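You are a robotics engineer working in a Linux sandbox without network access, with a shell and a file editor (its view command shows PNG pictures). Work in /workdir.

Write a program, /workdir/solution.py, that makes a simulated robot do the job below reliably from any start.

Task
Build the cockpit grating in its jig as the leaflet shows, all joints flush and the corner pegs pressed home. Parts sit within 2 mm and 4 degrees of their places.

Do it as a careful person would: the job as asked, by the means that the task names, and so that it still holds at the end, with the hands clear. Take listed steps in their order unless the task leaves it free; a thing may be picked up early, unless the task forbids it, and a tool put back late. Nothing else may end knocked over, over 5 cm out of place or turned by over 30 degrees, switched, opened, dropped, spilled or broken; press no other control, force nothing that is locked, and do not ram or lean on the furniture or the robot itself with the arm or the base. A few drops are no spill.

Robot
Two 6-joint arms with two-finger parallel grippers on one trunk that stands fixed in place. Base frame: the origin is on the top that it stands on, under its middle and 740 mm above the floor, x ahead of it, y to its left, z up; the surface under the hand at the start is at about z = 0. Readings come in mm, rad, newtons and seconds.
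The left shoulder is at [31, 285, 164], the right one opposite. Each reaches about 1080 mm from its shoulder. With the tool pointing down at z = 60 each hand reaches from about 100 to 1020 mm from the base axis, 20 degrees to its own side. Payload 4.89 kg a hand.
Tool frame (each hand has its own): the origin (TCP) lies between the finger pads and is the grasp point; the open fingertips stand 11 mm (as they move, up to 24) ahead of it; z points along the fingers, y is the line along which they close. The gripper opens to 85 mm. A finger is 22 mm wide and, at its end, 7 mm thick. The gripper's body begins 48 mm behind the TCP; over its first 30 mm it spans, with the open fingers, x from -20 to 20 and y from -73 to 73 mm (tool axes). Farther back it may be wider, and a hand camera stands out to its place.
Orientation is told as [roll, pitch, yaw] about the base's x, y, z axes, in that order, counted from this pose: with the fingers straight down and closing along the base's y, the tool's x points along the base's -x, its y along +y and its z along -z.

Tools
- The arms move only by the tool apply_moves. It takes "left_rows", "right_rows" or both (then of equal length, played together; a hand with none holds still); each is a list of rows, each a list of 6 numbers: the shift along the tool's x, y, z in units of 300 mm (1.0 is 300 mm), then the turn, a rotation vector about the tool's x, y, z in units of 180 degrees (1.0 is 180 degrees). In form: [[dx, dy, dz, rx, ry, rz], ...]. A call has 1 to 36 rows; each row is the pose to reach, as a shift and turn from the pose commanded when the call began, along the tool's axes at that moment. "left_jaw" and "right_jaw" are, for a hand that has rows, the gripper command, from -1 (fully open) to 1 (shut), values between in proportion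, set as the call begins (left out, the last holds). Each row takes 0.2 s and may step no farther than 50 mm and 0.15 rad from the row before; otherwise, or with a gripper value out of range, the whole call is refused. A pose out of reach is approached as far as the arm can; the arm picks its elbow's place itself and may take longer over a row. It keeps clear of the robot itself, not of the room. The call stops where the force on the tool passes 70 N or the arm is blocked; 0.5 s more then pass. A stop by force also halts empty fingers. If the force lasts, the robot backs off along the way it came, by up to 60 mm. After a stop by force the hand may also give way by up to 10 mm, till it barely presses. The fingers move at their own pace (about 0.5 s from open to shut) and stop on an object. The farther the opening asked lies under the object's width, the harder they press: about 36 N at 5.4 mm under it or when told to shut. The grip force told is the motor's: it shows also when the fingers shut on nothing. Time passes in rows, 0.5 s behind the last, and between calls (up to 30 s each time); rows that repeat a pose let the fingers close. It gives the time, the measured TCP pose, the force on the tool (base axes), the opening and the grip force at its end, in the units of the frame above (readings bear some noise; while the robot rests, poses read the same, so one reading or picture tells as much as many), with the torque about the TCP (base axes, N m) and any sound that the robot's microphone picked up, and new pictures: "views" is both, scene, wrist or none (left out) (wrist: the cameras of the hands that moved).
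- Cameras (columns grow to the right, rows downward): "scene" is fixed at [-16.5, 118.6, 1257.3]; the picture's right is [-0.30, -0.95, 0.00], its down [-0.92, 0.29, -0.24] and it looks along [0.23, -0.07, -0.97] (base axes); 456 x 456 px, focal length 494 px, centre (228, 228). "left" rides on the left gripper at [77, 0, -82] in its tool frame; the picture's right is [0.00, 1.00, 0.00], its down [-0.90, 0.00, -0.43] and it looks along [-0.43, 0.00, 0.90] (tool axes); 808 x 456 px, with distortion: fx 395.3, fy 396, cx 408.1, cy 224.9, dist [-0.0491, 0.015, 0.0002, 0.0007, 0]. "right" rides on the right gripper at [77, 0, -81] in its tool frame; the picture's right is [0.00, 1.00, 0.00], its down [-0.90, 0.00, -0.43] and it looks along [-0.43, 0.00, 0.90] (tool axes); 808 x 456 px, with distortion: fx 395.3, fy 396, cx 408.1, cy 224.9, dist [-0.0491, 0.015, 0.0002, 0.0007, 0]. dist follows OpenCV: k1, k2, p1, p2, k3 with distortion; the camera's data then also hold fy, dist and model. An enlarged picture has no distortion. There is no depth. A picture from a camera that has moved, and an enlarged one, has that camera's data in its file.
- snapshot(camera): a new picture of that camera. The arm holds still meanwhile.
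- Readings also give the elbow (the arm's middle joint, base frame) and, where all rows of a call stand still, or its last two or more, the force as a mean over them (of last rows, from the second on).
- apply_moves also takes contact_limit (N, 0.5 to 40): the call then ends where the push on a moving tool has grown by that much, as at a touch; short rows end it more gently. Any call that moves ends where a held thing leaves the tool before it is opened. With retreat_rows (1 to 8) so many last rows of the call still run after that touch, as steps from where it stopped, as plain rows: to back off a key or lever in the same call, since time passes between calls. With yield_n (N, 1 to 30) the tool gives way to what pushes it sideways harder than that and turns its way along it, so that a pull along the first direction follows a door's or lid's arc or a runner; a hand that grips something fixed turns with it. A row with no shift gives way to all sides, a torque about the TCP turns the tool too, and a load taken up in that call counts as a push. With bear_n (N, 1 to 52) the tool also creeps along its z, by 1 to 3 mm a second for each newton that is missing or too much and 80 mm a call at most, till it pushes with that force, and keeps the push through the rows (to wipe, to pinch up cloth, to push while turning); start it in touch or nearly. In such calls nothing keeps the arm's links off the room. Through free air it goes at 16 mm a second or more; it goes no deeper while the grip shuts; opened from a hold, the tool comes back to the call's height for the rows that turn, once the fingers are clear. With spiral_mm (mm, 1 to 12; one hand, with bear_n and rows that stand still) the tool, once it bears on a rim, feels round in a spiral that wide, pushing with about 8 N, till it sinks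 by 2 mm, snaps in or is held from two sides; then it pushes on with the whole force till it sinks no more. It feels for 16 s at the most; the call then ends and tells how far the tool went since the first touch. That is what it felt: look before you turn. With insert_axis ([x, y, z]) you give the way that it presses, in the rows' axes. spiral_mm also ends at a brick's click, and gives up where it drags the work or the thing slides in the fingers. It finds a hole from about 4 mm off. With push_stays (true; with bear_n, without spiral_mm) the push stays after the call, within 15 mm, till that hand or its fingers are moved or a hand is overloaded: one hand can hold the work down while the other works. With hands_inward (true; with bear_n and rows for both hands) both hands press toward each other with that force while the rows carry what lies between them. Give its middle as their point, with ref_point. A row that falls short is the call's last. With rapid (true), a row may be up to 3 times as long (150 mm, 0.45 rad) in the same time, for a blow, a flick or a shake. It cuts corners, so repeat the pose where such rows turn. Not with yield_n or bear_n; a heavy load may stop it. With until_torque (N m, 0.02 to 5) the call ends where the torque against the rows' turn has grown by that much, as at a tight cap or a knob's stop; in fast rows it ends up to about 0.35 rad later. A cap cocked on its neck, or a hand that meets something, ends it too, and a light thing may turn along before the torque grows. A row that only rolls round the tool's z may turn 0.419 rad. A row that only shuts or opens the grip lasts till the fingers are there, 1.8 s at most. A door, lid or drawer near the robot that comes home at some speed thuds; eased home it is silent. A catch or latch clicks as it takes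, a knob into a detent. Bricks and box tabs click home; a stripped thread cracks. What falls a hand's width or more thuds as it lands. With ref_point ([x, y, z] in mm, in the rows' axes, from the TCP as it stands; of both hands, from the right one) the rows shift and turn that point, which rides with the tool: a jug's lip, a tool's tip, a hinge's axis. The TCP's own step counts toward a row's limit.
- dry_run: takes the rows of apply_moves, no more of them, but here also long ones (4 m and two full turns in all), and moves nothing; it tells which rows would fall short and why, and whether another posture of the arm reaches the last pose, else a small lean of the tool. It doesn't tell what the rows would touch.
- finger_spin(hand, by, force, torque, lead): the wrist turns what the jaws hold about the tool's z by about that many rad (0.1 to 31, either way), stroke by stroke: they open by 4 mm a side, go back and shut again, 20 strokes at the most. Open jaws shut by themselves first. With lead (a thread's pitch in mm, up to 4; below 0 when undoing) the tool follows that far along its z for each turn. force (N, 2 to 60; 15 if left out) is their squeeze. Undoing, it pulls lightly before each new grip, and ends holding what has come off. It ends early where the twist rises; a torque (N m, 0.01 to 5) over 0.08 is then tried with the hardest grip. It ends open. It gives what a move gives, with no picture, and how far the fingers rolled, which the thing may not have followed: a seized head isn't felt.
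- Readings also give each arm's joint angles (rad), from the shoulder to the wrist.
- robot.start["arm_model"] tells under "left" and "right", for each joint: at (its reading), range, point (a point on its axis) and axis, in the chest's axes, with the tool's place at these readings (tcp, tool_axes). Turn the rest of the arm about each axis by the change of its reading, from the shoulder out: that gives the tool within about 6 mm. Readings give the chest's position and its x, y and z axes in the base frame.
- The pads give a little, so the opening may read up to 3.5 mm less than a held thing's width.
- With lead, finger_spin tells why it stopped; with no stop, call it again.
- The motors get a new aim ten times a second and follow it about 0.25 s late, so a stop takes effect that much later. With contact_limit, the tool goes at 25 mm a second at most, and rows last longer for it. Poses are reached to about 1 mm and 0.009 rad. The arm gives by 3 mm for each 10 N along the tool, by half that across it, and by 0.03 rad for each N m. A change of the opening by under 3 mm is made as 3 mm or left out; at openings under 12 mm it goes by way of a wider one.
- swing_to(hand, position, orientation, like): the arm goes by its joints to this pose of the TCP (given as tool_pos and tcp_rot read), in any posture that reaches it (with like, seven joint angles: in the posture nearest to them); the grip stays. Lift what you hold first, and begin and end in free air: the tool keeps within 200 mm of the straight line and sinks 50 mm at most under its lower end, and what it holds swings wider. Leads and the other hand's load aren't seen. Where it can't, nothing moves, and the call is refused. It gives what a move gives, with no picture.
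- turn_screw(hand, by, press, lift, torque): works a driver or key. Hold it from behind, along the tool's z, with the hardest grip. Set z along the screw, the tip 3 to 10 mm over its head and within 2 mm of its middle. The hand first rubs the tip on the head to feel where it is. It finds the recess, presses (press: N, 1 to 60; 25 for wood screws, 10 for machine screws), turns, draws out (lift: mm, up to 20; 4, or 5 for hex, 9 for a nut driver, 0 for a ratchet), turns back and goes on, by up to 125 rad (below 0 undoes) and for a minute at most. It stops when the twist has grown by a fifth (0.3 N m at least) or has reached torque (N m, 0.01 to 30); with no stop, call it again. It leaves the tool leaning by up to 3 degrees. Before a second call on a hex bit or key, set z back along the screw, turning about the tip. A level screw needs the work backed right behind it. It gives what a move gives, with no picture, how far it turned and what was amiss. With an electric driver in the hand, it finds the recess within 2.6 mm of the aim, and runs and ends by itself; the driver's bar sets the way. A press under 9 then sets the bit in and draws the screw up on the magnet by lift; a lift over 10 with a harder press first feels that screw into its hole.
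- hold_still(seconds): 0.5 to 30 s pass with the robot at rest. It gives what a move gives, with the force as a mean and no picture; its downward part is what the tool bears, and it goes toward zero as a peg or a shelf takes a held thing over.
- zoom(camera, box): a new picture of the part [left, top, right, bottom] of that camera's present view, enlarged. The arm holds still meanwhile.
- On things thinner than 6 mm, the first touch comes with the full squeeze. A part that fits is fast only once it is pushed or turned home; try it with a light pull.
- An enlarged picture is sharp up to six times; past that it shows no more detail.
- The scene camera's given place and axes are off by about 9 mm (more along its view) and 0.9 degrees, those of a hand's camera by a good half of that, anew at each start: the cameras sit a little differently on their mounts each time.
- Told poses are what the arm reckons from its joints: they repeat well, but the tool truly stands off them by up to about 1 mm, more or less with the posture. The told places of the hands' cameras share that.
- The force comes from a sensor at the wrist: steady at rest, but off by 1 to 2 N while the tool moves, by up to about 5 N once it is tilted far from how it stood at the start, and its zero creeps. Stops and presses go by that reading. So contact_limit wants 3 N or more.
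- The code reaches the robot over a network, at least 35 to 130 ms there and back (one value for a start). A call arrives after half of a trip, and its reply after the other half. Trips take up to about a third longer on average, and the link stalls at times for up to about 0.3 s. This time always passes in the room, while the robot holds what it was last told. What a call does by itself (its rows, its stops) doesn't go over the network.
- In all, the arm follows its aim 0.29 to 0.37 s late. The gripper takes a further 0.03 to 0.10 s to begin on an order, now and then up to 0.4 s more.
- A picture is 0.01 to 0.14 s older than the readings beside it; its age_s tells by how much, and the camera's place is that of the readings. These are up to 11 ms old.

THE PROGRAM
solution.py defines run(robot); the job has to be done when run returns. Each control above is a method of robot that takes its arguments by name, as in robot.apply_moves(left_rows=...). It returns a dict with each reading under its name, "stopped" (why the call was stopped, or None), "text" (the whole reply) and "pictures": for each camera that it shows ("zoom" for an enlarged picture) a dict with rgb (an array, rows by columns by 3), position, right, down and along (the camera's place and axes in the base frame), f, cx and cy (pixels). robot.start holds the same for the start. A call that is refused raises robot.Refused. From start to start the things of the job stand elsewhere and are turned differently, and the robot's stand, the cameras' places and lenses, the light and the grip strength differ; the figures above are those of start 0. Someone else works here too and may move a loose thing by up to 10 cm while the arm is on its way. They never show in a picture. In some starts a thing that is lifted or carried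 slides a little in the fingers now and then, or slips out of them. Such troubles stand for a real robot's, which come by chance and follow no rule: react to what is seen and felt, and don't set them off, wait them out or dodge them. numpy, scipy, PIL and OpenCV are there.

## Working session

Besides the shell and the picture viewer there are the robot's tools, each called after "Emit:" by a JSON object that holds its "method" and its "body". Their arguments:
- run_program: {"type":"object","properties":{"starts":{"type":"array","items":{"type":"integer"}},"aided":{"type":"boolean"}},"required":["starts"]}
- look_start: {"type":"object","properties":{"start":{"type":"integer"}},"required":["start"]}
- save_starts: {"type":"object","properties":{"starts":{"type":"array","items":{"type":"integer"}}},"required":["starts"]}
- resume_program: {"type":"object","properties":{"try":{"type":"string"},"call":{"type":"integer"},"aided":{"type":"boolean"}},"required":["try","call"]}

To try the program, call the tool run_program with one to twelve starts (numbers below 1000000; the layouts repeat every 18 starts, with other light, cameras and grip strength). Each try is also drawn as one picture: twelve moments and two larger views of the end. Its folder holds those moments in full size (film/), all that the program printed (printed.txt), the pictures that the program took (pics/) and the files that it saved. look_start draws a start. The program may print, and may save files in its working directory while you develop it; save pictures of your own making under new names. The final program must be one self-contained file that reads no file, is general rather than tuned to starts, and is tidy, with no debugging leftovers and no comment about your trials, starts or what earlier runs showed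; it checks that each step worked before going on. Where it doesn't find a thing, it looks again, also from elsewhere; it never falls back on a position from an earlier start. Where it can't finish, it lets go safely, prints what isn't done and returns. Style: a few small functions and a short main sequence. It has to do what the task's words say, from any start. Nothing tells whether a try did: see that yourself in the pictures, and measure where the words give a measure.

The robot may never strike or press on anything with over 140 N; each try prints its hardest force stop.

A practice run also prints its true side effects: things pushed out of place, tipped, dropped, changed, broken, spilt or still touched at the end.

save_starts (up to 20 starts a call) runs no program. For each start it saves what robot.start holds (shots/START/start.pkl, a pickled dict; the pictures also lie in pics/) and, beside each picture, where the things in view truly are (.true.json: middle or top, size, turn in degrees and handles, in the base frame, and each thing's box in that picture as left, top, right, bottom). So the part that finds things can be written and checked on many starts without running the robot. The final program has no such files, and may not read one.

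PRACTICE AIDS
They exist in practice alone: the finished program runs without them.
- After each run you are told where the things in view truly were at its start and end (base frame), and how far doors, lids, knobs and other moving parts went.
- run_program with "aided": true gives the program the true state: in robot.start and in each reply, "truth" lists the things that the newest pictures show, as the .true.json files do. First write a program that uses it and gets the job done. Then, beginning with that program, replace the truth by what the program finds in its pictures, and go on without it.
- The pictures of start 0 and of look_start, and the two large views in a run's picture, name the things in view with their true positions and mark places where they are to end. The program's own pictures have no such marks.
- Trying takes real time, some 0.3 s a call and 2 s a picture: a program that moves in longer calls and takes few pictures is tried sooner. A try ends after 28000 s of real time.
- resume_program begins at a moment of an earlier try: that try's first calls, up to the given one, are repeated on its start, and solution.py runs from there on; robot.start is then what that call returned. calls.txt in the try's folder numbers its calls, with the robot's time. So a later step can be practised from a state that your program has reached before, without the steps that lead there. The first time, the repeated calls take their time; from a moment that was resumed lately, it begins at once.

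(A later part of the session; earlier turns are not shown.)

Emit:
{"method": "resume_program", "body": {"try": "runs/017_start0", "call": 38}}

```text
start 0: the program ran to its end; ended at 1128 s after 606 calls; force stops 0; side effects: none; picture: runs/028_start0/film.png
truly, at the start (base frame, mm): long frame rail middle [436.0, 243.0, 10.0], turned -1.0 degrees; long frame rail middle [424.0, 316.0, 10.0], turned 177.0 degrees; long batten middle [334.0, 369.0, 10.0], turned 2.0 degrees; long batten middle [365.0, 440.0, 10.0], turned 5.0 degrees; short frame rail middle [217.0, 53.0, 10.0], turned -89.0 degrees; short frame rail middle [336.0, -141.0, 10.0], turned -3.0 degrees; short batten middle [551.0, -37.0, 10.0], turned 87.0 degrees; ash batten middle [327.0, -219.0, 10.0], turned 17.0 degrees; short batten middle [96.0, -146.0, 10.0], turned 53.0 degrees; ash batten middle [259.0, -442.0, 10.0], turned 39.0 degrees; short batten middle [449.0, -441.0, 10.0], turned 37.0 degrees; corner peg middle [341.0, -296.0, 5.0], turned 104.0 degrees; corner peg middle [589.0, -209.0, 5.0], turned 51.0 degrees; corner peg middle [632.0, -248.0, 5.0], turned -88.0 degrees; corner peg middle [625.0, -289.0, 5.0], turned -132.0 degrees; leaflet middle [699.0, 74.0, 133.0], turned -93.0 degrees
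truly, at the end (base frame, mm): long frame rail middle [436.0, 243.0, 10.0], turned -1.0 degrees; long frame rail middle [482.0, 740.0, 10.0], turned 172.0 degrees; long batten middle [334.0, 369.0, 10.0], turned 2.0 degrees; long batten middle [365.0, 440.0, 10.0], turned 5.0 degrees; long batten middle [273.0, 568.0, 10.0], turned -146.0 degrees; short frame rail middle [217.0, 53.0, 10.0], turned -89.0 degrees; short frame rail middle [421.0, -650.0, 10.0], turned -13.0 degrees; short batten middle [551.0, -37.0, 10.0], turned 87.0 degrees; ash batten middle [327.0, -219.0, 10.0], turned 17.0 degrees; short batten middle [96.0, -146.0, 10.0], turned 53.0 degrees; ash batten middle [259.0, -442.0, 10.0], turned 39.0 degrees; short batten middle [442.0, -461.0, 10.0], turned -29.0 degrees; corner peg middle [341.0, -296.0, 5.0], turned 104.0 degrees; corner peg middle [589.0, -209.0, 5.0], turned 51.0 degrees; corner peg middle [632.0, -248.0, 5.0], turned -88.0 degrees; corner peg middle [625.0, -289.0, 5.0], turned -132.0 degrees
short frame rail (7, 5, 20, 1.2) 0>0!(-2) 0>0!(-2) 0>0!(-1) 0>0!(-2) 0>3(15) 3>2(10) 2>2!(1) 2>2!(2)
short frame rail (8.5, 5, 12, 1.3) 2>2!(2) 2>2!(2) 2>2!(-0) 2>2!(3) 2>2!(4) 2>2!(2) 2>2!(2) 2>2!(4)
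short batten (7, 5, 20, 1.2) 0>3(8) 3>2(5) 2>2!(-6) 2>1(10) 3>2(8) 2>2!(-6) 2>2!(-7) 2>1(9)
short batten (8.5, 5, 12, 1.3) 3>2(11) 2>2!(-4) 2>1(12) 1>1!(5) 3>2(6) 2>2!(-5) 2>2!(-4) 2>2!(-2)
long frame rail (7, 5, 20, 1.2) 0>0!(0) 0>0!(1) 0>0!(1) 0>0!(3) 0>0!(2) 0>0!(1) 0>0!(0) 0>0!(0)
long frame rail (8.5, 5, 12, 1.3) 0>0!(4) 0>0!(3) 0>0!(-0) 0>0!(2) 0>3(22) 3>2(14) 2>1(16) 1>0(9)
real 342 pics 111
```

```bash
cd /workdir && ls && cat mk.sh && wc -l src/*
```

```text
__pycache__
base.py
cal.py
col.py
geo.py
jigfit.py
mk.sh
old
pics
rp.py
runs
shots
solution.py
src
start0
t.py
tmp
tr.py
#!/bin/bash
# mk.sh [extra files]: solution.py = src/[a-m]_*.py + extras ; mk.sh -f : final (no #D lines, no extras)
cd /workdir
if [ "$1" = "-f" ]; then cat src/[a-m]_*.py | grep -v '#D$' > solution.py
else cat src/[a-m]_*.py "$@" > solution.py; fi
python3 -m py_compile solution.py
  121 src/a_head.py
  243 src/b_see.py
  140 src/c_arm.py
  155 src/d_set.py
   27 src/dev.py
  186 src/e_bar.py
  130 src/f_job.py
    8 src/x_res.py
 1010 total
```

```bash
cd /workdir && cat src/a_head.py src/b_see.py
```

```text
"""Builds the cockpit grating in its jig.

Poses are 4 x 4 matrices in mm. A hand's frame has its origin at the TCP, z up the fingers and
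x away from the camera. A part's frame has its origin under its middle and x along it. The jig's
frame lies on the middle of its plate, with x along the long parts.
"""
from collections import namedtuple
from contextlib import suppress
from itertools import chain

import cv2
import numpy as np
from numpy.linalg import inv, norm
from scipy.optimize import least_squares
from scipy.spatial.transform import Rotation


class Trouble(Exception):
    """A step did not work, but may the next time."""


class Failure(Exception):
    """The job can't be finished."""


# ---------------------------------------------------------------- geometry

def frame(x=0.0, y=0.0, z=0.0, roll=0.0, pitch=0.0, yaw=0.0):
    pose = np.eye(4)
    pose[:3, :3] = Rotation.from_euler("xyz", [roll, pitch, yaw]).as_matrix()
    pose[:3, 3] = x, y, z
    return pose


def numbers(pose):
    """The arguments of frame() that give this pose."""
    return np.r_[pose[:3, 3], Rotation.from_matrix(pose[:3, :3]).as_euler("xyz")]


FLIP = frame(yaw=np.pi)


def carry(pose, points):
    return np.asarray(points, float) @ pose[:3, :3].T + pose[:3, 3]


def above(pose, height):
    return frame(z=height) @ pose


def apart(one, other):
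    """The distance between two poses, seen from above."""
    return norm((one - other)[:2, 3])


def box(x, y, length, width, low, high, chamfer=0.0):
    """The corners of a box whose top edges are chamfered."""
    return np.array([(x + a * (length / 2 - c), y + b * (width / 2 - c), z)
                     for z, c in ((low, 0), (high - chamfer, 0), (high, chamfer))
                     for a in (-1, 1) for b in (-1, 1)], float)


def long_shape(width):
    teeth = [box(x, 0, 21.4, width, 10, 20, 0.8) for x in range(-100, 101, 40)]
    return [box(0, 0, 278, width, 0, 10)] + teeth


def short_shape(width):
    teeth = [box(x, 0, 21.4, width, 0, 10) for x in range(-60, 61, 40)]
    return [box(0, 0, 198, width, 10, 20)] + teeth


def peg_shape():
    turn = np.linspace(0, 2 * np.pi, 24, endpoint=False)
    return [np.array([(x, r * np.cos(a), 5 + r * np.sin(a))
                      for x, r in ((-16, 4), (-15, 5), (15, 5), (16, 4)) for a in turn])]


# ---------------------------------------------------------------- the kit

Kind = namedtuple("Kind", "name colour length width height shape roll", defaults=[0])
LONG_RAIL = Kind("long frame rail", "mahogany", 278, 28, 20, long_shape(28))
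LONG_BATTEN = Kind("long batten", "teak", 278, 18, 20, long_shape(18))
SHORT_RAIL = Kind("short frame rail", "mahogany", 198, 28, 20, short_shape(28))
SHORT_BATTEN = Kind("short batten", "teak", 198, 18, 20, short_shape(18))
ASH_BATTEN = Kind("ash batten", "ash", 198, 18, 20, short_shape(18))
PEG = Kind("corner peg", "ash", 32, 10, 10, peg_shape())

PLATE_TOP, GRATING_TOP = 15.0, 35.0
JIG = Kind("jig", "white", 309, 229, 2 * PLATE_TOP,
           [box(a * 100, b * y, 18, size, 0, 6.7, 1.5) for a in (-1, 1) for b in (-1, 1)
            for y, size in ((20, 21.25), (60, 21.25), (105.6, 12.4))]
           + [box(a * 145.6, 0, 12.4, 198, 0, 7, 2) for a in (-1, 1)])

# log(red / green) and log(green / blue), counted from those of the mat
COLOURS = {"mat": (0.0, 0.0), "white": (0.32, -0.20), "ash": (0.41, 0.04),
           "teak": (0.69, 0.37), "mahogany": (0.86, -0.05)}


ACROSS = np.pi / 2
LEAFLET = ([(LONG_RAIL, frame(0, y)) for y in (-85, 85)]
           + [(LONG_BATTEN, frame(0, y)) for y in (-40, 0, 40)]
           + [(SHORT_RAIL, frame(x, yaw=ACROSS)) for x in (125, -125)]
           + [(SHORT_BATTEN, frame(x, yaw=ACROSS)) for x in (80, 0, -80)]
           + [(ASH_BATTEN, frame(x, yaw=ACROSS)) for x in (40, -40)]
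           + [(PEG, frame(x - 5, y, 18, pitch=ACROSS)) for x in (125, -125) for y in (-85, 85)])


def rolled(kind, quarters):
    """A kind as it lies after so many quarter turns about its length."""
    if quarters % 4 == 0:
        return kind
    width, height = (kind.height, kind.width) if quarters % 2 else (kind.width, kind.height)
    turn = frame(z=height / 2, roll=quarters * np.pi / 2) @ frame(z=-kind.height / 2)
    return kind._replace(width=width, height=height, roll=(kind.roll + quarters) % 4,
                         shape=[carry(turn, corners) for corners in kind.shape])


def heights(kind, pose):
    """The heights of all corners of a part."""
    return carry(pose, np.concatenate(kind.shape))[:, 2]

# ---------------------------------------------------------------- seeing

class View:
    """One picture of a hand's camera, freed of distortion."""

    def __init__(self, arm, picture):
        self.arm, self.hand, self.opening = arm, arm.pose, arm.opening
        self.lens = np.array([[picture["f"], 0, picture["cx"]],
                              [0, picture.get("fy", picture["f"]), picture["cy"]], [0, 0, 1]])
        rgb = picture["rgb"].astype(np.float32)
        if "dist" in picture:
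            rgb = cv2.undistort(rgb, self.lens, np.asarray(picture["dist"], float))
        self.told = frame(*picture["position"])
        axes = np.c_[picture["right"], picture["down"], picture["along"]]
        self.told[:3, :3] = Rotation.from_matrix(axes).as_matrix()
        rgb = cv2.GaussianBlur(rgb, (0, 0), 0.6)
        self.light = rgb.mean(axis=2)
        self.tint = -np.diff(np.log(rgb + 4), axis=2)

    @property
    def camera(self):
        return self.told @ self.arm.mount_error

    def pixels(self, pose, points):
        seen = carry(inv(self.camera) @ pose, points) @ self.lens.T
        return seen[:, :2] / np.maximum(seen[:, 2:], 5)

    def cover(self, pose, shape):
        """The pixels that a shape at this pose covers."""
        mask = np.zeros(self.light.shape, np.uint8)
        for corners in shape:
            hull = cv2.convexHull(np.int32(np.round(self.pixels(pose, corners) * 16)))
            cv2.fillConvexPoly(mask, hull, 1, shift=4)
        return mask > 0

    def clear(self, colour):
        """The pixels that neither the fingers nor the built parts of a colour take up."""
        inner, tip = self.opening / 2 - 1.5, -reach_of_tips(self.opening)
        fingers = [box(0, side * (inner + thick / 2), wide, thick, tip + low, tip + high)
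                   for side in (-1, 1)
                   for wide, thick, low, high in ((25, 10, -1, 12), (25, 16, 8, 45), (34, 45, 40, 60))]
        built = [carry(self.arm.jig @ place, corners) for kind, place in self.arm.bench.built
                 if kind.colour == colour for corners in kind.shape]
        mask = cv2.dilate(np.uint8(self.cover(np.eye(4), built)), np.ones((7, 7))) == 0
        mask &= ~self.cover(self.hand, fingers)
        mask[:4] = mask[-4:] = mask[:, :4] = mask[:, -4:] = False
        return mask

    def likeness(self, colour):
        """1 where a pixel has this colour, falling to 0 at any other known one."""
        if colour == "dark":
            return 1 - self.light / np.percentile(self.light, 90)
        own = np.float32(COLOURS[colour])
        off = self.tint - self.arm.mat_tint - own
        others = [np.float32(c) - own for name, c in COLOURS.items() if name != colour]
        return np.clip(1 - np.max([off @ c / (c @ c) for c in others], axis=0), 0, 1)


def sample(image, pixels):
    grid = np.float32(pixels).reshape(len(pixels), -1, 2)
    return cv2.remap(np.float32(image), grid, None, cv2.INTER_LINEAR).reshape(pixels.shape[:-1])


def outline(view, shape, pose, clear):
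    """Points on the visible outline of a shape, and its outward normals in the picture."""
    points, normals = [np.zeros((0, 3))], [np.zeros((0, 2))]
    for corners in shape:
        pixels = view.pixels(pose, corners)
        ring = cv2.convexHull(np.float32(pixels), returnPoints=False).ravel()
        sides = pixels[np.roll(ring, -1)] - pixels[ring]
        counts = np.diff(np.round(np.cumsum(norm(sides, axis=1)) / 3.5), prepend=0)
        for a, b, along, count in zip(ring, np.roll(ring, -1), sides, np.int32(counts.clip(0, 80))):
            if count:
                share = (np.arange(count)[:, None] + 1) / (count + 1)
                points.append(corners[a] + share * (corners[b] - corners[a]))
                normals.append(np.tile([along[1], -along[0]] / norm(along), (count, 1)))
    points, normals = np.concatenate(points), np.concatenate(normals)
    if not len(points):
        return points, normals
    pixels = view.pixels(pose, points)
    keep = sample(clear, pixels) > 0.9
    keep &= sample(view.cover(pose, shape), pixels + 2.5 * normals) < 0.1
    return points[keep], normals[keep]


Edges = namedtuple("Edges", "points normals pixels found")


def find_edges(view, shape, pose, likeness, clear, reach, swell):
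    """Where the picture's likeness drops, within reach pixels of the shape's swollen outline."""
    points, normals = outline(view, shape, pose, clear)
    if not len(points):
        return Edges(points, normals, normals, np.zeros(0, bool))
    pixels, span = view.pixels(pose, points) + swell * normals, max(6, int(reach))
    steps = np.arange(-4 * reach - 2 * span, 4 * reach + 2 * span + 1) / 4
    line = pixels[:, None] + steps[None, :, None] * normals[:, None]
    beside = normals[:, None, ::-1] * [1, -1]
    total = np.cumsum(np.mean([sample(likeness, line + k * beside) for k in (-1, 0, 1)], 0), 1)
    drop = (2 * total[:, span:-span] - total[:, :-2 * span] - total[:, 2 * span:]) / span
    steps = steps[span:-span] + 1 / 8
    drop *= sample(clear, line)[:, span:-span]
    best = np.argmax(drop * (1 - 0.3 * np.abs(steps) / reach), axis=1)
    peak = drop[np.arange(len(best)), best]
    weight = np.clip(drop - 0.5 * peak[:, None], 0, None) + 1e-9
    weight *= np.abs(steps - steps[best, None]) <= span / 4
    shift = weight @ steps / weight.sum(axis=1)
    found = (peak > 0.1) & (np.abs(shift) <= reach)
    return Edges(points, normals, pixels + shift[:, None] * normals, found)


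def misfit(view, pose, edges):
    """How far the found edges lie from the outline, in pixels."""
    off = ((view.pixels(pose, edges.points) - edges.pixels) * edges.normals).sum(axis=1)
    return np.where(edges.found, off, 0)


Fit = namedtuple("Fit", "kind pose points errors")


def fit(views, kind, pose, spread, reaches, colour=None):
    """Moves a pose, by about the spread, till the kind's outline lies on the pictures' edges.
    The errors tell how many pixels each point of the outline stays from an edge."""
    maps = [(view.likeness(colour or kind.colour), view.clear(kind.colour)) for view in views]
    change = np.zeros(7)  # in units of the spread, then the outline's swell in pixels

    def moved(c):
        return pose @ frame(*c[:6] * spread)

    def off(c):
        return np.concatenate([misfit(view, moved(c), edge) + c[6] * edge.found
                               for view, edge in zip(views, edges)])

    for reach in reaches:
        edges = [find_edges(view, kind.shape, moved(change), *pair, reach, change[6])
                 for view, pair in zip(views, maps)]
        slope = np.array([off(change + 0.01 * d) - off(change) for d in np.eye(7)]).T / 0.01
        for scale in (reach, reach / 3, reach / 5, reach / 5):
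            error = off(change)
            weighted = slope.T * 2 / (1 + (error / scale) ** 2)
            change -= np.linalg.solve(weighted @ slope + np.eye(7), weighted @ error + change)
    points, _, _, found = (np.concatenate(column) for column in zip(*edges))
    return Fit(kind, moved(change), points, np.where(found, np.abs(off(change)), np.inf))


def quality(match):
    """About the share of a fit's outline that lies right on edges."""
    return np.exp(-match.errors ** 2 / 2).sum() / (len(match.errors) + 5)


def agrees(match):
    """Whether both sides of a fit's outline lie on edges, and what is in view of its ends."""
    x, y, on_edge = *match.points[:, :2].T, match.errors < 2.2
    at_end = np.abs(x) > match.kind.length / 2 - 0.01 - (match.kind is PEG)
    ends = [on_edge[at_end & (x * sign > 0)] for sign in (-1, 1)]
    sides = [on_edge[~at_end & (y * sign > 0)] for sign in (-1, 1)]
    return (all(len(end) < 2 or end.mean() >= 0.4 for end in ends)
            and all(len(side) > 2 and side.mean() > 0.5 for side in sides))


def plan_view(views, colour, corner, size, cell):
    """A map of a colour in the plane z = 0 of the pose corner, from the steepest view of each
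    cell; rows run along y. Cells that no view shows are NaN."""
    plan, steepest = np.full(size[::-1], np.nan, np.float32), np.zeros(size[::-1])
    x, y = np.meshgrid(np.arange(size[0]) * cell, np.arange(size[1]) * cell)
    cells = np.c_[x.ravel(), y.ravel(), np.zeros(x.size)]
    for view in views:
        pixels = view.pixels(corner, cells).reshape(*x.shape, 2)
        eye = (inv(corner) @ view.camera)[:3, 3]
        steep = eye[2] / np.hypot(np.hypot(x - eye[0], y - eye[1]), eye[2])
        better = (sample(view.clear(colour), pixels) > 0.9) & (steep > np.maximum(steepest, 0.6))
        plan[better] = sample(view.likeness(colour), pixels)[better]
        steepest[better] = steep[better]
    return plan


def search(views, kind, centre, half):
    """Likely poses of things of a kind, level with a centre and within half (x, y) of it."""
    cell = 1.0 if kind is PEG else 2.0
    corner = frame(*centre[:3, 3] + [-half[0], -half[1], kind.height / 2])
    size = int(2 * half[0] / cell), int(2 * half[1] / cell)
    plan = plan_view(views, kind.colour, corner, size, cell)
    mask, unseen = np.uint8(plan > 0.5), np.isnan(plan)
    patches = mask | unseen & cv2.dilate(mask, np.ones((21, 21)))
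    found = []
    for left, top, wide, high, area in cv2.connectedComponentsWithStats(patches)[2][1:]:
        if area * cell ** 2 > 0.4 * kind.length * kind.width:
            found += bars(np.float32(np.dstack([mask, ~unseen])), kind, cell,
                          np.array([left + wide / 2, top + high / 2]), np.hypot(wide, high))
    poses = []
    for _, place, yaw in sorted(found, key=lambda bar: -bar[0]):
        pose = corner @ frame(*place * cell, -kind.height / 2, yaw=yaw)
        offsets = [np.abs((inv(other) @ pose)[:2, 3]) for other in poses]
        if not any(x < kind.length / 2 and y < kind.width for x, y in offsets):
            poses.append(pose)
    return poses


def bars(maps, kind, cell, middle, extent):
    """Rectangles of a kind's size that a colour fills, where it is seen, and does not run past:
    their score, place and yaw. The maps tell where the colour is, and what is seen."""
    def mean(image, length, width):
        return cv2.blur(image, (int(length / cell) | 1, int(width / cell) | 1))

    margin = 3 + kind.height / 5
    core = kind.width if kind is JIG else min(kind.width, kind.height)  # it may lie on its side
    side = int(extent + 4 * margin / cell)
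    ends, sides = (int((size / 2 + margin + 2) / cell) for size in (kind.length, kind.width))
    for yaw in np.radians(np.arange(-90, 90, 10 if kind is PEG else 2)):
        turn = frame(yaw=yaw)[:2, :2]
        warp = np.c_[turn, middle - turn @ [side / 2, side / 2]]
        mask, seen = cv2.split(cv2.warpAffine(maps, warp, (side, side),
                                              flags=cv2.WARP_INVERSE_MAP | cv2.INTER_LINEAR))
        across, along = mean(mask, 5, core), mean(mask, kind.length, 5)
        seen = np.maximum(mean(seen, kind.length, core), 0.5)
        score = (mean(mask, kind.length, core) / seen - 0.1 * (1 - seen)
                 - 0.5 * np.maximum(np.roll(across, ends, 1), np.roll(across, -ends, 1))
                 - 0.3 * (np.roll(along, sides, 0) + np.roll(along, -sides, 0)))
        if score.max() > 0.58:
            score = mean(score, 5, 5)
            peaks = (score > 0.56) & (score == cv2.dilate(score, np.ones((9, 9))))
            for row, column in np.argwhere(peaks):
                yield score[row, column], warp @ [column, row, 1], yaw


ANYHOW = np.array([6, 6, 8, 0.1, 0.08, 0.06])


def identify(views, kind, guess):
    """The best fit of a part near a guess, on whichever of its faces it lies."""
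    matches = [fit(views, rolled(kind, quarters), guess, ANYHOW, (12, 8, 4, 2))
               for quarters in range(1 if kind is PEG else 4)]
    return max(matches, key=lambda match: quality(match) - 0.03 * bool(match.kind.roll))


def likely(views, kind):
    """The few poses on the whole bench at which a thing of a kind most likely lies."""
    def rating(guess):
        nearest = sorted(views, key=lambda view: apart(view.camera, guess))[:3]
        return max(quality(identify([view], kind, guess)) for view in nearest)

    guesses = search(views, kind, frame(360), (330, 850))
    return (guesses if kind is JIG else sorted(guesses, key=rating, reverse=True))[:6]
```

```bash
cd /workdir && cat src/c_arm.py src/d_set.py
```

```text
# ---------------------------------------------------------------- moving

DOWN = 0.44  # the hand's pitch at which its camera looks straight down
TCP = np.zeros(3)
CAMERA = np.array([-77.0, 0.0, 82.0])
WRIST_OFFSET = 133.0  # how far the wrist stands beside the plane of the arm
WIDE = 85.0


def reach_of_tips(opening):
    """How far the fingertips stand ahead of the TCP."""
    return float(np.interp(opening, [0, 20, 30, 40, 60, 85], [24.1, 24.1, 23.6, 22.6, 19, 10.8]))


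def camera_at(x, y, z, pitch=DOWN, yaw=0.0):
    """The pose of a hand whose camera is at this place."""
    return frame(x, y, z, 0, pitch, yaw) @ frame(*-CAMERA)


class Arm:
    def __init__(self, bench, robot, name):
        self.bench, self.robot, self.name = bench, robot, name
        self.base = np.array(robot.start["arm_model"][name]["point"][0][:2])
        self.side = np.sign(self.base[1])
        self.read(robot.start)
        self.aim, self.parking = self.pose, camera_at(330, self.side * 680, 400)
        self.mount_error, self.mat_tint, self.jig, self.plan = np.eye(4), None, None, None
        self.text = ''  #D

    def read(self, reply):
        self.pose = frame(*reply[self.name + "_tool_pos"], *reply[self.name + "_tcp_rot"])
        self.opening = reply[self.name + "_grip_width"]
        self.force = np.array(reply[self.name + "_contact_force"])  #D

    def unwound(self, pose):
        """A pose's numbers, with the yaw counted within the range of the wrist."""
        *rest, yaw = numbers(pose)
        x, y = pose[:2, 3] - self.base
        heading = np.arctan2(y, x) + self.side * np.arcsin(min(1, WRIST_OFFSET / np.hypot(x, y)))
        return np.r_[rest, heading + (yaw - heading + np.pi) % (2 * np.pi) - np.pi]

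    def path(self, goals, pivot, step, turn):
        """Poses a row apart, from the present aim through the goals. The pivot, a point in the
        hand's frame, goes straight."""
        knots = [np.r_[carry(pose, pivot), self.unwound(pose)[3:]] for pose in (self.aim, *goals)]
        poses = []
        for here, goal in zip(knots, knots[1:]):
            count = int(max(norm((goal - here)[:3]) / step, norm((goal - here)[3:]) / turn)) + 1
            poses += [frame(*p) @ inv(frame(*pivot)) for p in np.linspace(here, goal, count + 1)[1:]]
        return poses

    def rows(self, poses):
        """The poses as rows: shifts and turns from the present aim, along the tool's axes."""
        rows = [np.zeros(6)]
        for step in inv(self.aim) @ poses:
            turn = Rotation.from_matrix(step[:3, :3]).as_rotvec() / np.pi
            if norm(turn - rows[-1][3:]) > 1:  # past half a turn
                turn *= 1 - 2 / norm(turn)
            rows.append(np.r_[step[:3, 3] / 300, turn])
        return {self.name + "_rows": (np.array(rows[1:]) * [-1, 1, -1, -1, 1, -1]).tolist()}

    def reaches(self, *goals, pivot=TCP):
        """Whether the arm could go through these goals."""
        try:
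            reply = self.robot.dry_run(**self.rows(self.path(goals, pivot, 400, 0.8)))
        except self.robot.Refused as refusal:
            P("refused", refusal)  #D
            return False
        if "every row is in reach" not in reply["text"]: P("  dry", self.name, reply["text"][27:150])  #D
        return "every row is in reach" in reply["text"]

    def play(self, poses, **options):
        """One call of rows. Gives why it was stopped, or None."""
        try:
            reply = self.robot.apply_moves(**self.rows(poses), **options)
        except self.robot.Refused as refusal:
            raise Trouble(f"a move was refused: {refusal}") from refusal
        self.read(reply)
        self.text = reply["text"]  #D
        lag = numbers(inv(poses[-1]) @ self.pose)
        self.aim = poses[-1] @ frame(*lag / 4) if norm(lag) < 2.5 else self.pose
        if reply["stopped"]:
            self.aim = self.pose
        return reply["stopped"]

    def go(self, *goals, pivot=TCP, step=45, opening=None):
        """Goes through the goals in free air, and sets the fingers as it begins."""
        goals = goals or [self.aim]
        jaw = {} if opening is None else {self.name + "_jaw": max(-1.0, 1 - opening / 42.6)}
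        poses = self.path(goals, pivot, step, 0.11) + [goals[-1]] * 2
        for first in range(0, len(poses), 24):
            leg = poses[first:first + 24]
            stopped = self.play(leg, **jaw)
            if not stopped and 2.5 < norm((self.pose - leg[-1])[:3, 3]) < 15:
                stopped = self.play(leg[-1:] * 3)
            if stopped or norm((self.pose - leg[-1])[:3, 3]) > 5:
                raise Trouble(f"the {self.name} arm was held up: {stopped or 'out of reach'}")

    def trim(self, goal):
        """Goes to a goal as closely as the arm's steps allow."""
        self.go(goal)
        for _ in range(3):
            off = self.unwound(goal) - self.unwound(self.pose)
            off *= np.abs(off) > [0.6, 0.6, 0.7, 0.006, 0.006, 0.005]
            if not off.any():
                break
            self.go(frame(*numbers(self.aim) + off))

    def sink(self, depth, force=5):
        """Goes straight down till it touches. Gives whether it did."""
        poses = self.path([above(self.aim, -depth)], TCP, max(4, depth / 30), 0.11)
        return bool(self.play(poses + poses[-1:] * 2, contact_limit=force))

    def bear(self, force, rows=10, **options):
        """Presses straight down with this force."""
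        down = self.aim[2, :3] * [1, -1, 1]
        return self.play([self.aim] * rows, bear_n=force, insert_axis=down.tolist(), **options)

    def look(self, *goals, **options):
        if goals:
            self.go(*goals, **options)
        return View(self, self.robot.snapshot(camera=self.name)["pictures"][self.name])

    def look_from(self, poses):
        """A view from the first of these poses that is in reach and clear of the leaflet."""
        for pose in poses:
            if pose[0, 3] < 630 and self.reaches(self.aloft(), pose):
                return self.look(self.aloft(), pose, opening=WIDE)
        raise Trouble(f"the {self.name} hand can't get there to look")

    def aloft(self, pose=None):
        """A pose, or the present one, raised to where the hand travels clear of everything."""
        pose = self.aim if pose is None else pose
        return above(pose, max(0, 200 - pose[2, 3]))

    def park(self):
        if norm(self.aim - self.parking) > 5:
            self.go(self.aloft(), self.parking, opening=WIDE)


# ---------------------------------------------------------------- getting to know the bench

class Bench:
    """The two arms, the latest pictures of the whole bench, and what is built so far."""

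    def __init__(self, robot):
        self.arms = [Arm(self, robot, name) for name in ("left", "right")]
        self.built, self.views, self.surveys = [], [], 0
        self.hints, self.last_seen = {}, []

    def use(self, arm):
        """Gives an arm the bench to itself."""
        for other in self.arms:
            if other is not arm:
                other.park()
        return arm

    def nearest_arm(self, pose):
        return self.use(min(self.arms, key=lambda arm: norm(arm.base - pose[:2, 3])))

    def survey(self):
        """Takes new pictures of the whole bench, from other places than the last time."""
        inward, lean = [(0, 0), (170, 0.1), (80, -0.08)][self.surveys % 3]
        self.views, self.hints, self.surveys = [], {}, self.surveys + 1
        for arm in self.arms:
            self.use(arm)
            views = [arm.look_from(camera_at(x + out, arm.side * (y - inward), 430, pitch + lean)
                                   for out in (0, 50, 100))
                     for x, y, pitch in ((450, 200, 0.15), (290, 200, DOWN),
                                         (290, 600, DOWN), (450, 600, 0.15))]
            arm.mat_tint = mat_tint(views)
            self.views += views

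    def spots(self, kind):
        """Where to look for a part of a kind: first where the last survey shows one."""
        for again in (False, True, True):
            if again:
                self.survey()
            if kind.name not in self.hints:
                self.hints[kind.name] = likely(self.views, kind)
            P(" hints", kind.name, *[h[:2, 3].round() for h in self.hints[kind.name]])  #D
            while self.hints.get(kind.name):
                yield self.hints[kind.name].pop(0)


def mat_tint(views):
    """The commonest tint among the greenish ones."""
    tints = np.concatenate([view.tint[::4, ::4][view.light[::4, ::4] > 40] for view in views])
    return np.median(tints[(tints[:, 0] < np.percentile(tints[:, 0], 40)) & (tints[:, 1] > 0)], 0)


def sight_jig(arm, guess, height):
    """Views of the jig from all round, each with the jig's pose as that view has it."""
    x, y = guess[:2, 3]
    spread = np.array([5, 5, 5, 0.01, 0.01, 0.02])
    for yaw, pitch, back, z in ((0, DOWN, -30, 340), (1.57, 0.1, 100, 260), (0, -0.3, 210, 200),
                                (-1.57, 0.1, 100, 260)):
        view = arm.look_from(camera_at(x - back * np.cos(a), y - back * np.sin(a), z + height, pitch, a)
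                             for a in yaw - np.sign(yaw or arm.side) * np.array([0, 0.4, 0.8]))
        best = max((fit([view], JIG, frame(dx, dy) @ guess, spread, (14, 10, 6, 3, 2, 2), "dark")
                    for dx in (0, -10, 10) for dy in (0, -10, 10)), key=quality)
        P("  jig", quality(best), len(best.errors), inv(guess) @ best.pose)  #D
        if quality(best) > 0.55 and len(best.errors) > 80:
            yield view, best.pose


def calibrate(arm, sights):
    """Finds the jig, and how the camera truly sits on the hand. Gives whether the views agree."""
    def poses(v):
        return frame(*v[:6]), frame(*v[6:9], yaw=v[9])

    def disagreement(v):
        error, jig = poses(v)
        offs = [numbers(inv(jig) @ view.told @ error @ inv(view.camera) @ pose)
                for view, pose in sights]
        return np.r_[(np.array(offs) * [1, 1, 1, 150, 150, 300]).ravel(), v[8] - PLATE_TOP]

    result = least_squares(disagreement, np.r_[np.zeros(6), numbers(sights[0][1])[[0, 1, 2, 5]]])
    P('cal', arm.name, len(sights), result.x[:3].round(1), result.x[6:].round(2), np.abs(result.fun).max().round(2))  #D
    if np.abs(result.fun).max() < 1.5:
        arm.mount_error, arm.jig = poses(result.x)
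    return arm.jig is not None


def find_jig(bench, arm):
    """Lets an arm learn where the jig stands. The jig's x runs toward the robot's left."""
    for spot in bench.spots(JIG):
        guess = above(spot if spot[1, 0] > 0 else spot @ FLIP, PLATE_TOP)
        for height in (0, 40):
            sights = list(sight_jig(bench.use(arm), guess, height))
            if len(sights) >= 3 and calibrate(arm, sights):
                bench.hints[JIG.name] = [above(arm.jig, -PLATE_TOP)]
                return
    raise Failure("the jig is not to be found")


# ---------------------------------------------------------------- finding a part

ON_THE_MAT = np.array([4, 4, 1.5, 0, 0, 0.06])
FROM_ABOVE = [(0, lean) for lean in (0, 0.15, -0.15, 0.3, -0.3, 0.45, 0.6)]

Sight = namedtuple("Sight", "view kind pose")


def look_at(arm, spot, leans, distance):
    """A view of a spot from the first of these leans (about x and y) that the arm reaches."""
    return arm.look_from(frame(*spot[:2, 3], 0, *lean) @ camera_at(15, 0, distance)
                         for lean in leans)


def on_the_mat(pose):
    return pose[2, 3] == 0


def settled(match):
    """A fit's pose without its roll, and exactly on the mat where it lies there."""
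    middle = frame(z=match.kind.height / 2)
    x, y, z, _, pitch, yaw = numbers(match.pose @ middle)
    if heights(match.kind, match.pose).max() < match.kind.height + 6:
        return frame(x, y, yaw=yaw)
    return frame(x, y, z, 0, pitch, yaw) @ inv(middle)


def examine(arm, kind, spot):
    """Looks for the part nearest to a spot from above, and then from its side, which shows on
    which face it lies and how high."""
    top = look_at(arm, spot, FROM_ABOVE, 400)
    guesses = [pose for z in (0, 18, GRATING_TOP)
               for pose in search([top], kind, frame(*spot[:2, 3], z), (260, 260))]
    first = next((guess for guess in sorted(guesses, key=lambda pose: apart(pose, spot))
                  if quality(identify([top], kind, guess)) > 0.6), None)
    if first is None:
        P(" nothing at", spot, top.no)  #D
        raise Trouble("nothing like it lies there")
    along = first[:2, 0] * np.sign(first[1, 0] * (380 - first[0, 3]) or 1)
    side = look_at(arm, first, [0.55 * way * along + [0, lean] for lean in (0, 0.2, -0.2, 0.4)
                                for way in (1, -1)], 350)
    best = max((identify([top, side], kind, guess) for guess in guesses if apart(guess, first) < 40),
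               key=quality)
    P(" examine", top.no, best.kind.roll, best.pose, quality(best), agrees(best))  #D
    if not agrees(best):
        raise Trouble("something else lies there")
    return Sight(top, best.kind, settled(best))


def locate(bench, kind):
    """Finds a part of a kind: where one was last seen, if so, or else anywhere on the bench."""
    for spot in chain(bench.last_seen, bench.spots(kind)):
        with suppress(Trouble):
            sight = examine(bench.nearest_arm(spot), kind, spot)
            bench.last_seen = [sight.pose]
            return sight
    raise Failure(f"no further {kind.name} is to be seen")
```

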